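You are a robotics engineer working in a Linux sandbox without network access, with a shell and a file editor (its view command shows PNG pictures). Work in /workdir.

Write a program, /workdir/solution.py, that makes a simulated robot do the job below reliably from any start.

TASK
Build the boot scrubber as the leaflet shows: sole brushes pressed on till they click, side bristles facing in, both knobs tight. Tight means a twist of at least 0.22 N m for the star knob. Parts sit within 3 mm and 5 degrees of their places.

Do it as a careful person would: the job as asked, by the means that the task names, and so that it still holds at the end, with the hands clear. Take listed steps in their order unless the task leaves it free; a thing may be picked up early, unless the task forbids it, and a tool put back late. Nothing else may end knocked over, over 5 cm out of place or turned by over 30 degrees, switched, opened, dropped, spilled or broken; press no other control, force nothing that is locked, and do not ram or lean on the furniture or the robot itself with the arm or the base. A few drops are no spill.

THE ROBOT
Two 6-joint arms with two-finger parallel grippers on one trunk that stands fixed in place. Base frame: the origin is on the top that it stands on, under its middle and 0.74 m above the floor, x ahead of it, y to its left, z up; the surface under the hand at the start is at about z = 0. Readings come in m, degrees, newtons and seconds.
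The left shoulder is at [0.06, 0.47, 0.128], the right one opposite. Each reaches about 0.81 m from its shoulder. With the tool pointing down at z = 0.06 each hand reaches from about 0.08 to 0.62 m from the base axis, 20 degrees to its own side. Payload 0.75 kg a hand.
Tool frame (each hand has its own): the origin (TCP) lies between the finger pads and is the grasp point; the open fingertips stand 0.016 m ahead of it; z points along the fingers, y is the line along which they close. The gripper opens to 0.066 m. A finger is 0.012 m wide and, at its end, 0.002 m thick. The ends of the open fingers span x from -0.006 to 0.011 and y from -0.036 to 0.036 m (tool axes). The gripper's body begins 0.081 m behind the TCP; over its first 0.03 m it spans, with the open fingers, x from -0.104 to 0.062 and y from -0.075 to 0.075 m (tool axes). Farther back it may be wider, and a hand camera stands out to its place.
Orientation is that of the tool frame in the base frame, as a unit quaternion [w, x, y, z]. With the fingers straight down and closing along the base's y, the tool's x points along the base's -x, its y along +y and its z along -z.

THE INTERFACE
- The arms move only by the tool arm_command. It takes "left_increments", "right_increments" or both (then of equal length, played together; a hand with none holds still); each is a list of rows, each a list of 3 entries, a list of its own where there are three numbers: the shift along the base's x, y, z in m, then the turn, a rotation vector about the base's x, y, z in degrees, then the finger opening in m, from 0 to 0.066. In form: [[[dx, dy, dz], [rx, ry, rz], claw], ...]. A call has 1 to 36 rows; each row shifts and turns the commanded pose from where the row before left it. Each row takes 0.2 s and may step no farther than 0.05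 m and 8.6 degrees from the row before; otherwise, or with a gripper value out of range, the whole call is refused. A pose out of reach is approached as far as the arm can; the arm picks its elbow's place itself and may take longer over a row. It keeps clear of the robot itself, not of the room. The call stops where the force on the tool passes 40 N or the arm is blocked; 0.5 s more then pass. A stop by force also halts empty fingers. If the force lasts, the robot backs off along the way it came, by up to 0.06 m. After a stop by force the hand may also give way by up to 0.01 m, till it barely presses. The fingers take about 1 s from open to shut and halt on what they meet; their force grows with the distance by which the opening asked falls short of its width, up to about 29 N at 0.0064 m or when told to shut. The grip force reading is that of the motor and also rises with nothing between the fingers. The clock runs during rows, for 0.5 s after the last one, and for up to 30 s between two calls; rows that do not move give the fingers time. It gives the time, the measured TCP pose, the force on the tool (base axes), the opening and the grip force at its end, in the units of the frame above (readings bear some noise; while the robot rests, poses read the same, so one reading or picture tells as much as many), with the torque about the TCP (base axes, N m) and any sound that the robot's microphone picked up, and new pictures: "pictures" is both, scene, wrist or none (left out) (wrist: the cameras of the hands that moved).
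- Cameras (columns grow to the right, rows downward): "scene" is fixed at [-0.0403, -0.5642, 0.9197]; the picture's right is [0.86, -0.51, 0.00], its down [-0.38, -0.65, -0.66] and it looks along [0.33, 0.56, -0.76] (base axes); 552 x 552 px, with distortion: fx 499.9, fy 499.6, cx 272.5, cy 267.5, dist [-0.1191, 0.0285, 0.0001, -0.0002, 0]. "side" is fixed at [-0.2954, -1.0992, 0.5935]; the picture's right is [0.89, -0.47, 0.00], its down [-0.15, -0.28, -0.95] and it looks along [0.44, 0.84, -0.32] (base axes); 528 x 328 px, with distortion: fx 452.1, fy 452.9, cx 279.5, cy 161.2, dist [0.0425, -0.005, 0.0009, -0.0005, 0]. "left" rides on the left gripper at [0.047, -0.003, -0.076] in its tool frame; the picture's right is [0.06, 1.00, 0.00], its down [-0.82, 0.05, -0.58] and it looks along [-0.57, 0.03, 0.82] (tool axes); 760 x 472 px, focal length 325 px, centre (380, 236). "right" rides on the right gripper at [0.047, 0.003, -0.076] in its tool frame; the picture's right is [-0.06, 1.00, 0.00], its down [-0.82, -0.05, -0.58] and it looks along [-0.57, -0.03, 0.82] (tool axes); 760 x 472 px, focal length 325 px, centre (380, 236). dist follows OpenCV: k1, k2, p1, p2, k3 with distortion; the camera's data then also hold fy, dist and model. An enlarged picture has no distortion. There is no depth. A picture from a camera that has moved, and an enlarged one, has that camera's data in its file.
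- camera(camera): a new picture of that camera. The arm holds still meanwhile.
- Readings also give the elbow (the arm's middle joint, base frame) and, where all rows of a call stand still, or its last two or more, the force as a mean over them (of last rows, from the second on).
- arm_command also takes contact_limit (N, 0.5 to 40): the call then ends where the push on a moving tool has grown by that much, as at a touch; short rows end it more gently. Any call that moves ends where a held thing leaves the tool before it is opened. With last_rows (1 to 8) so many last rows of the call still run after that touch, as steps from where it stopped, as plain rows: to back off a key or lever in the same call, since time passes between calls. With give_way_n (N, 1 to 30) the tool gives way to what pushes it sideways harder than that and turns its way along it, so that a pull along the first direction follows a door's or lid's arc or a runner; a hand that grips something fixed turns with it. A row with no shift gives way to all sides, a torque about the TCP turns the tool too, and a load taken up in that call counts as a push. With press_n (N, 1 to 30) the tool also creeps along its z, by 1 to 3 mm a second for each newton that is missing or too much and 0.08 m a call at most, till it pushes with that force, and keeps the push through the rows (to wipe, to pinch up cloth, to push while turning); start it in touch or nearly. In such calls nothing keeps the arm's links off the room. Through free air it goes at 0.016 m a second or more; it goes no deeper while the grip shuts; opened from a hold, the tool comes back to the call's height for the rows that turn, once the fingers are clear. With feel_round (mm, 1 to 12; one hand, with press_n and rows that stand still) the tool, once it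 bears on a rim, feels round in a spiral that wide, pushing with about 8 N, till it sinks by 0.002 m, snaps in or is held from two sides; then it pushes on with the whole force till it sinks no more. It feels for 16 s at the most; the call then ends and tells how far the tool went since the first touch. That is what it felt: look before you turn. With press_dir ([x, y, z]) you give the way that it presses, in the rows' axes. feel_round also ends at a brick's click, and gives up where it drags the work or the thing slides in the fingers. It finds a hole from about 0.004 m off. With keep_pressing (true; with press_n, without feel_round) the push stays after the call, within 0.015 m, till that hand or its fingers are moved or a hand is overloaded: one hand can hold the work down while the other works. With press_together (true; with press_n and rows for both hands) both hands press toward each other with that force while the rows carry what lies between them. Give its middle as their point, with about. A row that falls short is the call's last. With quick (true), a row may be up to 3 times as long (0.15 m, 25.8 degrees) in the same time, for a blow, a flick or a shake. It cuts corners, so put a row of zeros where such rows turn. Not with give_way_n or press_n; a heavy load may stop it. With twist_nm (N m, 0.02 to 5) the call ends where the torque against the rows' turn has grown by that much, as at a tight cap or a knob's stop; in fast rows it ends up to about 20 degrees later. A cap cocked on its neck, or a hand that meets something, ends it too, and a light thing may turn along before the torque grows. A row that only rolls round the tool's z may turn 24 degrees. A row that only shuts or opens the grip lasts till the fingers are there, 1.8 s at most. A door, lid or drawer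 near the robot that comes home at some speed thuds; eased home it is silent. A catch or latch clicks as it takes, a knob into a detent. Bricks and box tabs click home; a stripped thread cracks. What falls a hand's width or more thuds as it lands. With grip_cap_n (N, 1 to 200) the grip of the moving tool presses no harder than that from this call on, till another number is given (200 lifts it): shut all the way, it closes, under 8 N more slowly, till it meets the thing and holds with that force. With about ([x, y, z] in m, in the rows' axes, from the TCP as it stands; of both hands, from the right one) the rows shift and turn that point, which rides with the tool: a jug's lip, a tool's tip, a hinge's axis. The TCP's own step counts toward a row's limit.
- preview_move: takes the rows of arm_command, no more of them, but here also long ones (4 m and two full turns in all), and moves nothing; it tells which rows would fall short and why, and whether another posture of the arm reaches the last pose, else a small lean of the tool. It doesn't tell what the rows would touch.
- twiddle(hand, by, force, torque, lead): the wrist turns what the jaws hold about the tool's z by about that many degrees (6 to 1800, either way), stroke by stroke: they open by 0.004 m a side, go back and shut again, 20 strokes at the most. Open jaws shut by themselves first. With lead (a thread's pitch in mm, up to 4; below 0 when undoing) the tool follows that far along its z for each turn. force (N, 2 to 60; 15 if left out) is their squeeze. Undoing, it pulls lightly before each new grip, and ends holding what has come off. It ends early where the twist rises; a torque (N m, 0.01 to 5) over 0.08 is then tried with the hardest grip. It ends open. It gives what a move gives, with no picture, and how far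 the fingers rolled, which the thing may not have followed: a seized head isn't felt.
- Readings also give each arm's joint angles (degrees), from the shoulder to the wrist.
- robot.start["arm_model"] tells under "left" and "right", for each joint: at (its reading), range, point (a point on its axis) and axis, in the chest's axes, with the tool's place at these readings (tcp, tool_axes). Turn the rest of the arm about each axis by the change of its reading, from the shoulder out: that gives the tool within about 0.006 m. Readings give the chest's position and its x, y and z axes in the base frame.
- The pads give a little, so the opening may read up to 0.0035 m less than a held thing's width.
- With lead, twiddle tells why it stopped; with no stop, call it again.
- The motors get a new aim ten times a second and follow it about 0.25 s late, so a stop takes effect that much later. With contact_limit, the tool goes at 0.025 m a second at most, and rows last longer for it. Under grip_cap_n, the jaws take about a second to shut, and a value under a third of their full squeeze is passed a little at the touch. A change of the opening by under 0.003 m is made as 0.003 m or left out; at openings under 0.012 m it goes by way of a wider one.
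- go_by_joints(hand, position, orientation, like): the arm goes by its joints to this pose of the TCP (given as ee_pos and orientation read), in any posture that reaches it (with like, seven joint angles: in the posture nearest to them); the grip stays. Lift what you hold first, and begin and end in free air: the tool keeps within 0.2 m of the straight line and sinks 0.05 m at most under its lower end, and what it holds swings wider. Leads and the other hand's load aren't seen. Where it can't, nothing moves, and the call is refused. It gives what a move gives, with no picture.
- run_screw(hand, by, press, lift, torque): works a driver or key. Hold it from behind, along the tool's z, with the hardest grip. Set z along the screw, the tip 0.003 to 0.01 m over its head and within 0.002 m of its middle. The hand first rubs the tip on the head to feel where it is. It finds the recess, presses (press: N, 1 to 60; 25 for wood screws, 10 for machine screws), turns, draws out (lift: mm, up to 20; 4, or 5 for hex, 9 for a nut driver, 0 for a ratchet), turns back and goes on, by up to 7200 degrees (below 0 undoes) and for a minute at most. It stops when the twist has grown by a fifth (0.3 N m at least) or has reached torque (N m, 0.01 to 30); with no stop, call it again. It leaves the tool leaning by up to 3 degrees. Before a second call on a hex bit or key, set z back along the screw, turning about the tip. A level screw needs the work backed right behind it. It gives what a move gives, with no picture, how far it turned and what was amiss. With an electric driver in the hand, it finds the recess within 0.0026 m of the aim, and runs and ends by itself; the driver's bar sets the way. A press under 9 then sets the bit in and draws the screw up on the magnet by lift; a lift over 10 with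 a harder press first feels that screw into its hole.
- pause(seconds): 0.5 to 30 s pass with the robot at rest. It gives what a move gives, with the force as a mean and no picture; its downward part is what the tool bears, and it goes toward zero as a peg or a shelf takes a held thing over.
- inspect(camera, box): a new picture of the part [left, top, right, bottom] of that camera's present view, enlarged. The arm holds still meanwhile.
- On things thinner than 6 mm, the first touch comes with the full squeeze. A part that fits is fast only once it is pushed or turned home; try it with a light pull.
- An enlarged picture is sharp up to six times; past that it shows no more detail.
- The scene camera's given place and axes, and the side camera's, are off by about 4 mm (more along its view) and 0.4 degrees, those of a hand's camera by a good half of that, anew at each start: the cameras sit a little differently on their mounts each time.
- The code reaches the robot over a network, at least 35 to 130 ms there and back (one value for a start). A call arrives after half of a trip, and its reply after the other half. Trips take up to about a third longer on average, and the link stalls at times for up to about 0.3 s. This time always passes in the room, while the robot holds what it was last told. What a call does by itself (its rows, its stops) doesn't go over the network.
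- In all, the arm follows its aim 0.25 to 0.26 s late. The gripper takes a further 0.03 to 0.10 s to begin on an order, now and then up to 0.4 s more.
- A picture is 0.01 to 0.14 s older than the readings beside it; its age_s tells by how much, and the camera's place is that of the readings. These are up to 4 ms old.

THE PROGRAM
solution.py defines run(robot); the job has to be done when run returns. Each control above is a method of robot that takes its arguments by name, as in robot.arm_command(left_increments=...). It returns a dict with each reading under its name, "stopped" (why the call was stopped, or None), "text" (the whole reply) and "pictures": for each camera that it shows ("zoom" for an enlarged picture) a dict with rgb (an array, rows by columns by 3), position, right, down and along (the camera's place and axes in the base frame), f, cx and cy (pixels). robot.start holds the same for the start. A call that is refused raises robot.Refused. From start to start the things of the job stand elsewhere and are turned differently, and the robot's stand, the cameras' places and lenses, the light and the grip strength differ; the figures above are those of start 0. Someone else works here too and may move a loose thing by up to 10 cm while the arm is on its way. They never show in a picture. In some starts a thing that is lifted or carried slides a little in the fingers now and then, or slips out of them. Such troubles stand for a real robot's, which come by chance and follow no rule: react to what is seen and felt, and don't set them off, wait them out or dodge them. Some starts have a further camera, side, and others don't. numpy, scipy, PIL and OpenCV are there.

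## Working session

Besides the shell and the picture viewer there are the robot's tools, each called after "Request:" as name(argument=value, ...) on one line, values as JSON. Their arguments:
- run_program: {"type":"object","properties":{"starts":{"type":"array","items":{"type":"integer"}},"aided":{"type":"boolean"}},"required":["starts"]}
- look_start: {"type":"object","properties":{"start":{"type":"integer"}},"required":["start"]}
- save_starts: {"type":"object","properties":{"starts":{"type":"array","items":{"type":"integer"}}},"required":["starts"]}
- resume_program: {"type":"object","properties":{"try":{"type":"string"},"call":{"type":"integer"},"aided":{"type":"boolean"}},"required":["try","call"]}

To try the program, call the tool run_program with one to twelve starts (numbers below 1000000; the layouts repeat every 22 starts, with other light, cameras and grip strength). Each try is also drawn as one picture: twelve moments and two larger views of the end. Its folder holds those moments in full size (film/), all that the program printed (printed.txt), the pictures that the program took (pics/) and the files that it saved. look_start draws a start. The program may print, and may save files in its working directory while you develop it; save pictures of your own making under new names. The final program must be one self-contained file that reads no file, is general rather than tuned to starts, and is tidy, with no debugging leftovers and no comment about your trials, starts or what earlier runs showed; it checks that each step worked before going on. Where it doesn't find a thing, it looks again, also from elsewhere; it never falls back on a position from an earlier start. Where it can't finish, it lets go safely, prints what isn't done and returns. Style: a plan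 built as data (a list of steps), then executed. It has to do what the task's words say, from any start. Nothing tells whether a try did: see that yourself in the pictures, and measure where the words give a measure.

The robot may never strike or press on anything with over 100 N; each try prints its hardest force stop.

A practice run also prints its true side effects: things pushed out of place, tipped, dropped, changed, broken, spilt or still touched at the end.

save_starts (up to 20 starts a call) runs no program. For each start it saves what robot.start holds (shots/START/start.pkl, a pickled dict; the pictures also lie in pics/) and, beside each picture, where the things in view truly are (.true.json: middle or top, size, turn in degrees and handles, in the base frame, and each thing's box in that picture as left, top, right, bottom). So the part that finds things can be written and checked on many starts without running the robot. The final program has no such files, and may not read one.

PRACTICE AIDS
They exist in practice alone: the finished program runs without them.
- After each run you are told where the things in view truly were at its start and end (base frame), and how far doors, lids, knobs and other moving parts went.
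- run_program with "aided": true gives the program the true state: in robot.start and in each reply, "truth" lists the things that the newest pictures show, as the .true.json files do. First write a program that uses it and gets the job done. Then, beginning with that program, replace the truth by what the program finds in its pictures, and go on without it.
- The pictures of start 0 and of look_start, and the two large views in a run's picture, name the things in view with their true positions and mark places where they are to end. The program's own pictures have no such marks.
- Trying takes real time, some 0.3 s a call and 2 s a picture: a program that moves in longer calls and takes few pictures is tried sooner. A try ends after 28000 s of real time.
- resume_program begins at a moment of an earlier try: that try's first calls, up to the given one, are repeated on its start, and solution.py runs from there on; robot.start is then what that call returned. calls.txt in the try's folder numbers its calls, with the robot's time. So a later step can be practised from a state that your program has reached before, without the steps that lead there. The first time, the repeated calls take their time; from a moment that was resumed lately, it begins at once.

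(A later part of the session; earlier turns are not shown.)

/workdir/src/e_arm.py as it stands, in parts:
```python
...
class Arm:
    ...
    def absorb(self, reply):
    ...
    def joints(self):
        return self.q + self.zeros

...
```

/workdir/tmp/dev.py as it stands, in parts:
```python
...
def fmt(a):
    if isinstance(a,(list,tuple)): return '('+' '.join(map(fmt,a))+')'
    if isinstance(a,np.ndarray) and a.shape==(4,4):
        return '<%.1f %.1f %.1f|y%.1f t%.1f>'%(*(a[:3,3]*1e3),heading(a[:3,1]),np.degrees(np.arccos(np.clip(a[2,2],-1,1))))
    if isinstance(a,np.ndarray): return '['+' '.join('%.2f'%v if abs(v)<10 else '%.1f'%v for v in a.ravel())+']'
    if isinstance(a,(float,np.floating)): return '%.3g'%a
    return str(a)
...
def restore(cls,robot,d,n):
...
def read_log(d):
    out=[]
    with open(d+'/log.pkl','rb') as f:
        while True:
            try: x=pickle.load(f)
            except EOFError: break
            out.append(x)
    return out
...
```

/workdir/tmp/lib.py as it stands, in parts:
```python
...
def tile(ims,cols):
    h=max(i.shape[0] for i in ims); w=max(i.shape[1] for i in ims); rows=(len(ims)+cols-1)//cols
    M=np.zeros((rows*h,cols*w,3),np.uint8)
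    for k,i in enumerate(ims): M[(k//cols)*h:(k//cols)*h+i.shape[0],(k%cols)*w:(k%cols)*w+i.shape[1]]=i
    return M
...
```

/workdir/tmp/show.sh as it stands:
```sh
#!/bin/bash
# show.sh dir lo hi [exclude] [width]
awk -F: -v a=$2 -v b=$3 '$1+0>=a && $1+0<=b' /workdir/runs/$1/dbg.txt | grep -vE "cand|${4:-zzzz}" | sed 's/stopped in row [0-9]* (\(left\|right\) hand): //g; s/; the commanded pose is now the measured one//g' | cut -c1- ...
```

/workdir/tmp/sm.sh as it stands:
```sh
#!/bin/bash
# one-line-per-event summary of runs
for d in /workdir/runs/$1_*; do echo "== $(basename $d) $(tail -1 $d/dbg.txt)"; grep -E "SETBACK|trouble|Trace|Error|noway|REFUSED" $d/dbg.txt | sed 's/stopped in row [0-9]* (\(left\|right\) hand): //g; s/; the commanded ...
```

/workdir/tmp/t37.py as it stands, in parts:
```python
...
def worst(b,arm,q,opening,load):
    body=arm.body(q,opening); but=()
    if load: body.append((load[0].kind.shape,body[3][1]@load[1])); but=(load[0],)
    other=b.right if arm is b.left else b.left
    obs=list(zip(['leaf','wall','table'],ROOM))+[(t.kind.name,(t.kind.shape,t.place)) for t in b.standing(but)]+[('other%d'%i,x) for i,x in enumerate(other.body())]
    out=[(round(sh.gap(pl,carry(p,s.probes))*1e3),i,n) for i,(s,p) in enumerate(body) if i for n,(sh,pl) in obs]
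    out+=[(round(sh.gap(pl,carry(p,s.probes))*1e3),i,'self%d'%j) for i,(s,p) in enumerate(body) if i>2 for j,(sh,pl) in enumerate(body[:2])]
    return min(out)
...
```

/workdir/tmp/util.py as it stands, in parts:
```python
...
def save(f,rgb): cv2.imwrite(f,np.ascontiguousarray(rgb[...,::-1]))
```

Request:
run_program(starts=[1,3,9,12])

```text
start 1: the program ran to its end; ended at 1402 s after 582 calls; force stops 0; side effects: none; picture: runs/025_start1/film.png
truly, at the start (base frame, m): scrubber frame middle [0.31, 0.108, 0.061], turned -86.0 degrees; mud bar middle [0.477, 0.151, 0.038], turned -85.0 degrees; blue side brush middle [0.307, -0.105, 0.033], turned -88.0 degrees; blue side brush middle [0.213, -0.187, 0.032], turned 91.0 degrees; black sole brush middle [0.234, 0.342, 0.025], turned -85.0 degrees; yellow sole brush middle [0.288, 0.285, 0.031], turned -90.0 degrees; black sole brush middle [0.29, 0.43, 0.025], turned -103.0 degrees; star knob middle [0.613, 0.391, 0.015], turned -70.0 degrees; star knob middle [0.265, 0.513, 0.015], turned 86.0 degrees; yellow glove cap middle [0.4, -0.385, 0.036], turned -90.0 degrees; blower unit middle [0.316, -0.6, 0.043], turned -90.0 degrees; blue filter cover middle [0.26, -0.348, 0.022], turned -90.0 degrees; short tube middle [0.475, -0.385, 0.052], turned -90.0 degrees; orange boot nozzle middle [0.383, -0.311, 0.048], turned -90.0 degrees; long tube middle [0.475, -0.311, 0.082], turned -90.0 degrees; cover board middle [0.36, -0.348, 0.012], turned -90.0 degrees
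truly, at the end (base frame, m): scrubber frame middle [0.31, 0.108, 0.061], turned -86.0 degrees; mud bar middle [0.222, 0.102, 0.038], turned -86.0 degrees; blue side brush middle [0.322, 0.193, 0.085], turned 94.0 degrees; blue side brush middle [0.333, 0.026, 0.085], turned -85.0 degrees; black sole brush middle [0.332, 0.06, 0.031], turned 94.0 degrees; yellow sole brush middle [0.328, 0.109, 0.031], turned -86.0 degrees; black sole brush middle [0.324, 0.159, 0.031], turned -86.0 degrees; star knob middle [0.321, 0.209, 0.124], turned 142.0 degrees; star knob middle [0.335, 0.009, 0.124], turned 22.0 degrees; sole brush board middle [0.328, 0.349, 0.004], turned -90.0 degrees; blower unit middle [0.316, -0.6, 0.043], turned -90.0 degrees; yellow glove cap middle [0.4, -0.385, 0.036], turned -90.0 degrees; blue filter cover middle [0.26, -0.348, 0.022], turned -90.0 degrees; short tube middle [0.475, -0.385, 0.052], turned -90.0 degrees; orange boot nozzle middle [0.383, -0.311, 0.048], turned -90.0 degrees; cover board middle [0.36, -0.348, 0.012], turned -90.0 degrees
Done: yellow sole brush on the middle pins
Done: first black sole brush on outer pins
Done: second black sole brush on outer pins
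Done: mud bar in its slots
Done: first side brush on its stud
Done: second side brush on its stud
Done: first star knob tight
Done: second star knob tight

start 3: the program ran to its end; ended at 1363 s after 555 calls; force stops 0; side effects: none; picture: runs/025_start3/film.png
truly, at the start (base frame, m): scrubber frame middle [0.279, 0.106, 0.061], turned -88.0 degrees; mud bar middle [0.466, 0.134, 0.038], turned -74.0 degrees; blue side brush middle [0.338, -0.109, 0.033], turned -78.0 degrees; blue side brush middle [0.356, -0.195, 0.033], turned -78.0 degrees; black sole brush middle [0.326, 0.371, 0.025], turned -113.0 degrees; yellow sole brush middle [0.317, 0.287, 0.031], turned -92.0 degrees; black sole brush middle [0.361, 0.497, 0.021], turned 89.0 degrees; star knob middle [0.506, 0.386, 0.016], turned -92.0 degrees; star knob middle [0.474, 0.335, 0.023], turned -16.0 degrees; sole brush board middle [0.359, 0.349, 0.004], turned -92.0 degrees; yellow glove cap middle [0.4, -0.385, 0.036], turned -90.0 degrees; blower unit middle [0.316, -0.6, 0.043], turned -90.0 degrees; blue filter cover middle [0.26, -0.348, 0.022], turned -90.0 degrees; orange boot nozzle middle [0.383, -0.311, 0.048], turned -90.0 degrees; short tube middle [0.475, -0.385, 0.052], turned -90.0 degrees; long tube middle [0.475, -0.311, 0.082], turned -90.0 degrees
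truly, at the end (base frame, m): scrubber frame middle [0.279, 0.106, 0.061], turned -88.0 degrees; mud bar middle [0.191, 0.103, 0.038], turned -88.0 degrees; blue side brush middle [0.3, 0.023, 0.085], turned -87.0 degrees; blue side brush middle [0.294, 0.191, 0.085], turned 92.0 degrees; black sole brush middle [0.295, 0.156, 0.031], turned 92.0 degrees; yellow sole brush middle [0.297, 0.107, 0.031], turned -88.0 degrees; black sole brush middle [0.299, 0.057, 0.031], turned 92.0 degrees; star knob middle [0.301, 0.007, 0.124], turned 140.0 degrees; star knob middle [0.293, 0.206, 0.124], turned -46.0 degrees; sole brush board middle [0.359, 0.349, 0.004], turned -92.0 degrees; blower unit middle [0.316, -0.6, 0.043], turned -90.0 degrees; yellow glove cap middle [0.4, -0.385, 0.036], turned -90.0 degrees; blue filter cover middle [0.26, -0.348, 0.022], turned -90.0 degrees; orange boot nozzle middle [0.383, -0.311, 0.048], turned -90.0 degrees; short tube middle [0.475, -0.385, 0.052], turned -90.0 degrees; cover board middle [0.36, -0.348, 0.012], turned -90.0 degrees
Done: yellow sole brush on the middle pins
Done: first black sole brush on outer pins
Done: second black sole brush on outer pins
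Done: mud bar in its slots
Done: first side brush on its stud
Done: second side brush on its stud
Done: first star knob tight
Done: second star knob tight

start 9: the program ran to its end; ended at 1144 s after 518 calls; force stops 1, the hardest at 64 N; side effects: none; picture: runs/025_start9/film.png
truly, at the start (base frame, m): scrubber frame middle [0.213, 0.099, 0.061], turned -9.0 degrees; mud bar middle [0.452, 0.075, 0.038], turned -60.0 degrees; blue side brush middle [0.368, -0.08, 0.033], turned -98.0 degrees; blue side brush middle [0.219, -0.198, 0.033], turned 64.0 degrees; black sole brush middle [0.29, 0.355, 0.031], turned -90.0 degrees; yellow sole brush middle [0.29, 0.291, 0.031], turned -90.0 degrees; black sole brush middle [0.338, 0.478, 0.022], turned 64.0 degrees; star knob middle [0.183, 0.489, 0.015], turned 16.0 degrees; star knob middle [0.494, 0.307, 0.015], turned 131.0 degrees; yellow glove cap middle [0.4, -0.385, 0.036], turned -90.0 degrees; short tube middle [0.475, -0.385, 0.052], turned -90.0 degrees; long tube middle [0.475, -0.311, 0.082], turned -90.0 degrees; orange boot nozzle middle [0.383, -0.311, 0.048], turned -90.0 degrees; blower unit middle [0.316, -0.6, 0.043], turned -90.0 degrees; cover board middle [0.36, -0.348, 0.012], turned -90.0 degrees; sole brush board middle [0.33, 0.355, 0.004], turned -90.0 degrees
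truly, at the end (base frame, m): scrubber frame middle [0.21, 0.105, 0.061], turned -8.0 degrees; mud bar middle [0.197, 0.018, 0.038], turned -8.0 degrees; blue side brush middle [0.296, 0.11, 0.085], turned -8.0 degrees; blue side brush middle [0.13, 0.135, 0.085], turned 173.0 degrees; black sole brush middle [0.262, 0.115, 0.031], turned 172.0 degrees; yellow sole brush middle [0.213, 0.123, 0.031], turned 172.0 degrees; black sole brush middle [0.163, 0.13, 0.031], turned 172.0 degrees; star knob middle [0.183, 0.489, 0.015], turned 16.0 degrees; star knob middle [0.312, 0.108, 0.124], turned 101.0 degrees; sole brush board middle [0.33, 0.355, 0.004], turned -90.0 degrees; blower unit middle [0.316, -0.6, 0.043], turned -90.0 degrees; yellow glove cap middle [0.4, -0.385, 0.036], turned -90.0 degrees; blue filter cover middle [0.26, -0.348, 0.022], turned -90.0 degrees; orange boot nozzle middle [0.383, -0.311, 0.048], turned -90.0 degrees; short tube middle [0.475, -0.385, 0.052], turned -90.0 degrees; cover board middle [0.36, -0.348, 0.012], turned -90.0 degrees
Done: yellow sole brush on the middle pins
Done: first black sole brush on outer pins
Done: second black sole brush on outer pins
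Done: mud bar in its slots
Done: first side brush on its stud
Done: second side brush on its stud
Done: first star knob tight
Setback: the fingers didn't get round the star knob
Setback: the fingers didn't get round the star knob
Setback: the fingers didn't get round the star knob
Setback: the fingers didn't get round the star knob
Setback: the left arm was stopped: stopped in row 8 (left hand): the force on the tool passed its limit at 64 N (the readings are from after the stop); the commanded pose is now the measured one
Not done: second star knob tight

start 12: the program ran to its end; ended at 1324 s after 580 calls; force stops 0; side effects: none; picture: runs/025_start12/film.png
truly, at the start (base frame, m): scrubber frame middle [0.213, 0.124, 0.061], turned 4.0 degrees; mud bar middle [0.417, 0.074, 0.038], turned -88.0 degrees; blue side brush middle [0.296, -0.094, 0.033], turned -87.0 degrees; blue side brush middle [0.3, -0.182, 0.033], turned -87.0 degrees; black sole brush middle [0.362, 0.503, 0.017], turned 84.0 degrees; yellow sole brush middle [0.181, 0.287, 0.025], turned -88.0 degrees; black sole brush middle [0.297, 0.351, 0.025], turned -172.0 degrees; star knob middle [0.417, 0.21, 0.015], turned -43.0 degrees; star knob middle [0.512, 0.359, 0.015], turned 170.0 degrees; yellow glove cap middle [0.4, -0.385, 0.036], turned -90.0 degrees; blower unit middle [0.316, -0.6, 0.043], turned -90.0 degrees; blue filter cover middle [0.26, -0.348, 0.022], turned -90.0 degrees; sole brush board middle [0.295, 0.348, 0.004], turned -87.0 degrees; orange boot nozzle middle [0.383, -0.311, 0.048], turned -90.0 degrees; short tube middle [0.475, -0.385, 0.052], turned -90.0 degrees; long tube middle [0.475, -0.311, 0.082], turned -90.0 degrees
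truly, at the end (base frame, m): scrubber frame middle [0.21, 0.132, 0.061], turned 4.0 degrees; mud bar middle [0.215, 0.044, 0.038], turned -176.0 degrees; blue side brush middle [0.125, 0.144, 0.085], turned -176.0 degrees; blue side brush middle [0.292, 0.154, 0.085], turned 4.0 degrees; black sole brush middle [0.159, 0.146, 0.031], turned -177.0 degrees; yellow sole brush middle [0.209, 0.15, 0.031], turned -177.0 degrees; black sole brush middle [0.258, 0.153, 0.031], turned 3.0 degrees; star knob middle [0.417, 0.21, 0.015], turned -43.0 degrees; star knob middle [0.308, 0.156, 0.124], turned 113.0 degrees; sole brush board middle [0.295, 0.348, 0.004], turned -87.0 degrees; blower unit middle [0.316, -0.6, 0.043], turned -90.0 degrees; yellow glove cap middle [0.4, -0.385, 0.036], turned -90.0 degrees; blue filter cover middle [0.26, -0.348, 0.022], turned -90.0 degrees; short tube middle [0.475, -0.385, 0.052], turned -90.0 degrees; orange boot nozzle middle [0.383, -0.311, 0.048], turned -90.0 degrees; cover board middle [0.36, -0.348, 0.012], turned -90.0 degrees
Done: yellow sole brush on the middle pins
Done: first black sole brush on outer pins
Done: second black sole brush on outer pins
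Done: mud bar in its slots
Done: first side brush on its stud
Done: second side brush on its stud
Setback: the star knob has moved
Done: first star knob tight
Setback: the star knob has moved
Setback: the star knob has moved
Setback: the star knob has moved
Setback: the star knob has moved
Setback: the star knob has moved
Not done: second star knob tight
```

```bash
cd /workdir; tmp/sm.sh 025
```

```text
== 025_start1 582:1402 real 1.27e+03 cpu 143
== 025_start12 580:1324 real 1.16e+03 cpu 141
398:870 SETBACK the star knob has moved
511:1183 SETBACK the star knob has moved
523:1207 SETBACK the star knob has moved
553:1269 SETBACK the star knob has moved
565:1292 SETBACK the star knob has moved
577:1316 SETBACK the star knob has moved
== 025_start3 555:1363 real 1.25e+03 cpu 113
== 025_start9 517:1144 real 1.01e+03 cpu 118
458:1052 SETBACK the fingers didn't get round the star knob
473:1072 SETBACK the fingers didn't get round the star knob
488:1092 SETBACK the fingers didn't get round the star knob
503:1118 SETBACK the fingers didn't get round the star knob
514:1138 SETBACK the left arm was stopped: the force on the tool passed its limit at 64 N (the readings are fr
516:1140 REFUSED in step
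```

```bash
cd /workdir; tmp/show.sh 025_start9 440 520 "! |ground|frame|KEPT|in step|route" 150 | head -42; echo; tmp/show.sh 025_start12 385 525 "! |ground|frame|KEPT|in step|route|stroke|back|nip|measure" 150 | head -40
```

```text
446:1037 measure (0.814 0.854 0.781) [-1.04 -0.10 0.54 0.23 0.43 -0.19] (0.698 0.773 0.797) [-0.75 1.59 -7.01 -1.06 0.13 2.22]
446:1037 SEAT star knob 0.829 [0.22 0.93 -0.03 -0.39 -0.31 -10.9]
453:1044 seek star knob <180.8 488.4 -2.8|y106.5 t2.1>
453:1044 plan star knob 5 1.4 left <0.0 0.0 30.0|y90.0 t180.0> <109.0 136.8 109.2|y82.1 t0.1> 0.058 0.047
455:1049 pre <181.8 488.1 -0.3|y105.8 t2.3> (0.764 0.761 0.698) [1.08 -0.01 -0.57 -0.16 0.14 -0.76]
458:1052 at grip [1.47 -0.55 -41.3 -10.2 11.7 96.6] [2.80 0.20 0.20]
458:1052 SETBACK the fingers didn't get round the star knob
468:1065 seek star knob <181.1 487.7 -2.7|y106.5 t3.1>
468:1065 plan star knob 5 1.3 left <0.0 0.0 30.0|y90.0 t180.0> <108.9 136.7 109.2|y82.1 t0.1> 0.058 0.047
470:1068 pre <181.6 487.4 -0.3|y106.1 t3.3> (0.764 0.854 0.743) [0.66 -0.01 -0.63 -0.12 0.13 -0.42]
473:1072 at grip [4.80 -4.67 -57.8 -47.0 25.9 136.1] [2.00 1.10 0.60]
473:1072 SETBACK the fingers didn't get round the star knob
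483:1085 seek star knob <182.9 490.1 -1.0|y106.4 t4.0>
483:1085 plan star knob 6
483:1085 stage 1 17296
483:1085 plan star knob 45 0.9 left <3.8 -0.0 31.2|y90.0 t155.0> <305.0 355.0 8.0|y75.0 t0.0> 0.058 0.047
485:1088 pre <182.7 490.0 0.3|y106.5 t4.1> (0.886 0.638 0.877) [-0.11 -0.01 -0.26 0.04 -0.03 0.14]
488:1092 at grip [50.8 -22.2 -58.4 -75.8 18.7 237.0] [2.80 0.50 0.10]
488:1092 SETBACK the fingers didn't get round the star knob
498:1106 seek star knob <182.2 487.8 -3.1|y106.4 t3.3>
498:1106 plan star knob 5
498:1106 stage 1 17300
498:1106 plan star knob 45 1.8 left <5.5 -3.2 29.4|y60.0 t135.0> <305.0 400.0 8.0|y75.0 t0.0> 0.062 0.051
500:1111 pre <182.1 488.8 -0.0|y106.2 t3.3> (0.867 0.718 0.724) [0.06 1.22 -0.43 -0.01 0.05 -0.43]
503:1118 at grip [81.5 -41.5 -31.9 19.6 -2.45 64.5] [3.80 0.50 -0.80]
503:1118 SETBACK the fingers didn't get round the star knob
513:1133 seek star knob <183.8 489.0 0.6|y106.5 t2.4>
513:1133 plan star knob 5
513:1133 stage 1 17292
513:1133 plan star knob 45 1.7 left <5.5 -3.2 29.4|y60.0 t135.0> <290.0 400.0 8.0|y105.0 t0.0> 0.062 0.051
514:1138 SETBACK the left arm was stopped: the force on the tool passed its limit at 64 N (the readings are from after the stop)
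517:1144 real 1.01e+03 cpu 118

389:853 SEAT side brush 0.842 [0.19 -1.47 2.24 0.03 -0.06 0.11]
396:862 seek star knob <423.7 224.6 12.3|y45.0 t66.0>
396:862 plan star knob 0
396:862 stage 1 17478
396:862 plan star knob 30 2.3 left <0.0 6.4 29.4|y180.0 t135.0> <305.0 385.0 6.6|y-15.0 t0.0> 0.062 0.051
398:870 pre <426.4 226.0 9.7|y44.8 t66.0> (0.246 0.593 0.186) [2.52 1.48 0.18 0.04 0.09 0.30]
398:870 SETBACK the star knob has moved
404:877 seek star knob <409.2 211.6 0.7|y108.5 t1.3>
408:890 seek star knob <506.0 358.4 -5.2|y139.9 t1.2>
408:890 plan star knob 5 -0.3 left <0.0 0.0 30.0|y-90.0 t180.0> <302.1 155.8 109.2|y93.6 t0.1> 0.058 0.047
411:905 pre <505.6 357.7 -1.2|y139.9 t1.1> (0.738 0.883 0.652) [-0.42 -0.96 -1.18 0.11 0.03 0.01]
414:910 at grip [0.10 -0.50 0.43 -2.83 -3.75 -3.52] [1.20 0.20 0.40]
415:911 shut 0.0344 0.036 [-0.70 0.40 5.60] [-0.69 0.91 -1.31 0.04 -0.11 0.20]
416:914 lifted 0.0344 [0.00 1.20 -2.00]
425:924 over [-0.27 -0.33 18.2 -0.02 -0.00 0.11]
426:926 lower 6 [-0.11 -0.96 8.25 -0.14 -0.11 0.06] [-0.10 -1.00 11.7] 0.0344
427:928 started 40 [-0.02 -0.66 7.95 0.38 -0.23 -40.0] [0.20 0.70 10.9] 0.0298
429:932 let go <302.4 154.5 116.3|y54.1 t0.3> [-1.10 1.60 -0.60] ()
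437:951 SEAT star knob 0.733 [-0.06 -0.06 8.25 0.11 0.16 20.5]
437:951 plan star knob 6 -0.5 left <0.0 0.0 30.0|y-30.0 t180.0> <302.1 155.7 117.4|y54.0 t0.3> 0.058 0.047
439:959 pre <301.8 154.6 116.7|y54.1 t0.3> (0.773 0.767 0.592) [-0.28 -1.02 -0.77 -0.03 0.01 0.10]
442:965 at grip [-0.65 -0.25 0.97 1.93 -0.60 4.84] [1.10 -0.10 0.80]
443:966 shut 0.0344 0.036 [1.70 -0.20 2.70] [-0.21 -0.75 -1.88 0.01 -0.17 -0.28]
443:966 range -163 167 107
502:1168 SEAT star knob 0.671 [-0.05 0.46 0.50 -1.08 -0.47 -10.3]
509:1177 seek star knob <423.7 224.5 12.3|y45.2 t66.5>
509:1177 plan star knob 0
509:1177 stage 1 18080
509:1177 plan star knob 30 2.3 left <0.0 6.4 29.4|y180.0 t135.0> <350.0 400.0 6.6|y15.0 t0.0> 0.062 0.051
511:1183 pre <424.7 224.6 9.6|y45.3 t66.5> (0.253 0.582 0.203) [0.71 0.18 -0.07 0.01 -0.01 0.66]
511:1183 SETBACK the star knob has moved
517:1191 seek star knob <409.4 211.6 0.6|y107.3 t0.9>
521:1200 seek star knob <423.5 224.5 12.7|y44.7 t66.8>
521:1200 plan star knob 0
521:1200 stage 1 17956
521:1200 plan star knob 30 2.2 left <0.0 6.4 29.4|y180.0 t135.0> <305.0 400.0 6.6|y15.0 t0.0> 0.062 0.051
523:1207 pre <426.5 226.4 9.9|y44.7 t66.7> (0.262 0.598 0.19) [2.48 1.60 0.17 -0.00 0.06 0.60]
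523:1207 SETBACK the star knob has moved
```

```bash
cd /workdir; for s in 9 12; do grep -E "^[0-9:]+ frame" runs/025_start$s/dbg.txt | awk '{gsub(/\[/,"",$4); if ($4*$4+$5*$5>1) print}' | cut -c1-80; done; grep -h "SEAT" runs/025_*/dbg.txt | cut -d' ' -f3- | sed 's/ brush//' | sort | cut -c1-70
```

```text
137:303 frame 0.594 -0.36 1.00 -0.01 -0.00 -0.02 0.30]
238:518 frame 0.585 -0.81 1.94 -0.00 0.00 0.01 -0.70]
166:381 frame 0.608 -0.78 1.33 -0.00 0.00 -0.00 0.31]
277:580 frame 0.566 -1.06 3.33 0.00 0.01 0.01 -0.65]
503:1168 frame 0.711 -0.35 1.28 -0.01 -0.00 0.00 0.47]
black sole 0.632 [-0.02 0.71 -0.02 -0.12 -0.88 -0.04]
black sole 0.68 [0.14 0.14 0.51 -0.12 -0.37 0.18]
black sole 0.722 [-0.49 -0.33 0.62 0.07 0.89 -0.09]
black sole 0.766 [-0.41 0.08 0.19 0.07 0.41 -0.18]
black sole 0.772 [0.26 0.23 0.14 0.12 -0.36 0.03]
black sole 0.783 [-0.41 -0.07 0.00 -0.17 0.70 -0.15]
black sole 0.784 [0.55 -0.21 0.10 -0.27 -0.45 -0.28]
black sole 0.787 [-0.68 0.41 -0.07 0.03 0.91 -0.07]
mud bar 0.769 [-0.91 0.11 0.33 0.37 0.08 0.10]
mud bar 0.858 [-0.56 0.52 0.29 0.46 0.04 0.03]
mud bar 0.866 [-1.48 0.34 0.17 0.22 0.06 -0.09]
mud bar 0.882 [-0.24 0.25 0.15 0.66 0.09 0.13]
side 0.781 [0.82 -0.55 2.27 -0.10 -0.62 -0.11]
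side 0.785 [-0.51 -1.11 1.55 0.07 0.39 0.97]
side 0.825 [0.52 -0.54 1.61 -0.01 -0.17 -0.34]
side 0.827 [0.36 -1.39 1.61 0.13 -0.09 1.63]
side 0.842 [0.19 -1.47 2.24 0.03 -0.06 0.11]
side 0.855 [-0.24 -1.21 1.48 0.06 0.45 -0.12]
side 0.936 [0.38 -0.64 1.28 -0.05 0.13 1.20]
side 0.938 [-0.29 -0.36 1.12 -0.10 0.08 0.75]
star knob 0.671 [-0.05 0.46 0.50 -1.08 -0.47 -10.3]
star knob 0.728 [0.16 0.74 0.04 0.55 0.10 -18.9]
star knob 0.733 [-0.06 -0.06 8.25 0.11 0.16 20.5]
star knob 0.764 [0.86 -0.55 0.99 0.09 -0.29 -11.7]
star knob 0.801 [0.31 0.15 0.44 0.42 -1.03 -12.3]
star knob 0.805 [-1.55 0.85 0.85 0.02 0.14 -12.9]
star knob 0.81 [-0.22 0.11 7.50 0.49 0.42 -0.10]
star knob 0.821 [0.06 0.31 8.58 0.37 0.17 -10.3]
star knob 0.826 [-0.47 0.54 6.37 0.24 0.16 -19.8]
star knob 0.829 [0.22 0.93 -0.03 -0.39 -0.31 -10.9]
star knob 0.831 [-0.24 0.07 7.46 -0.59 -0.01 -19.4]
star knob 0.885 [0.44 1.32 6.97 -0.10 -0.25 -20.7]
yellow sole 0.755 [0.52 -0.21 0.35 0.08 -0.82 -0.11]
yellow sole 0.79 [-0.20 -0.04 -0.47 0.09 -0.08 -0.09]
yellow sole 0.817 [0.32 -0.04 -0.38 -0.26 -0.06 0.01]
yellow sole 0.854 [-0.01 -0.16 -0.66 -0.16 -0.54 0.20]
```

```bash
cd /workdir/tmp; python - <<'EOF'
from dev import *
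from t37 import R,worst
d='025_start9'; L=read_log('/workdir/runs/'+d)
n=max(int(f[-7:-4]) for f in glob.glob(f'/workdir/runs/{d}/k*.pkl')); b,m=restore(Fitter,R,d,n); a=b.left
for i in (456,457,458,503,512,514,515,516):
    a.absorb(L[i][2]); print(i,L[i][0],a.joints.round(),fmt(a.tool),worst(b,a,a.joints,a.opening,None),a.force, [l for l in L[i][2]['text'].split('\n') if not l.startswith(('left_','right_','chest','time','left j','right j'))][:2] if i<504 else '')
ims=[cv2.imread(f'/workdir/runs/025_start12/{f}')[...,::-1] for f in ('s396_star.jpg','s398_pre.jpg')]
save('/workdir/tmp/o.jpg',tile(ims,2))
EOF
```

```text
456 arm_command [-11. -38. 154.   1.  67.   0.] <183.6 489.6 72.4|y101.7 t177.5> (11, 3, 'self0') [ 1.5 -0.6  0.7] ["left hand out of reach, approached as far as the arm can: row 1 (row 1: the arm would meet the robot's body; short by 0.01 m and 2.0 degrees)"]
457 arm_command [-11. -38. 154.   1.  66.  -0.] <183.5 489.9 71.0|y101.5 t177.6> (11, 3, 'self0') [ 1.8 -0.1  1. ] ["left hand out of reach, approached as far as the arm can: row 3 (row 3: the arm would meet the robot's body; short by 0.004 m and 1.0 degrees)"]
458 arm_command [-11. -38. 154.   1.  67.  -1.] <182.2 489.5 71.0|y100.3 t177.4> (10, 3, 'self0') [2.8 0.2 0.2] ["left hand out of reach, approached as far as the arm can: row 3 (row 3: the arm would meet the robot's body; short by 0.006 m and 1.0 degrees)"]
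503 arm_command [  8. -16. 142.  -1.  97.  -9.] <141.4 460.9 110.1|y74.2 t137.1> (11, 5, 'self0') [ 3.8  0.5 -0.8] ["left hand out of reach, approached as far as the arm can: row 3 (row 3: the arm would meet the robot's body; short by 0.003 m and 0.0 degrees)"]
512 arm_command [ 12. -37. 132. -26. 107.  -1.] <171.1 531.8 210.1|y74.2 t146.2> (15, 4, 'wall') [ 0.7 -0.3 -1.1] 
514 arm_command [ 10. -35. 133. -37. 121.  -6.] <129.8 562.7 244.3|y69.0 t127.3> (-14, 4, 'wall') [-0.2 -9.4  2.1] 
515 arm_command [ 10. -35. 133. -37. 121.  -6.] <130.7 562.9 243.6|y69.3 t127.5> (-15, 4, 'wall') [-1.1 -4.5  1.1] 
516 arm_command [ 11. -25. 131. -36. 118.   0.] <164.9 556.7 229.3|y67.7 t123.4> (-8, 4, 'wall') [-1.6  1.3 -0.3] 
```

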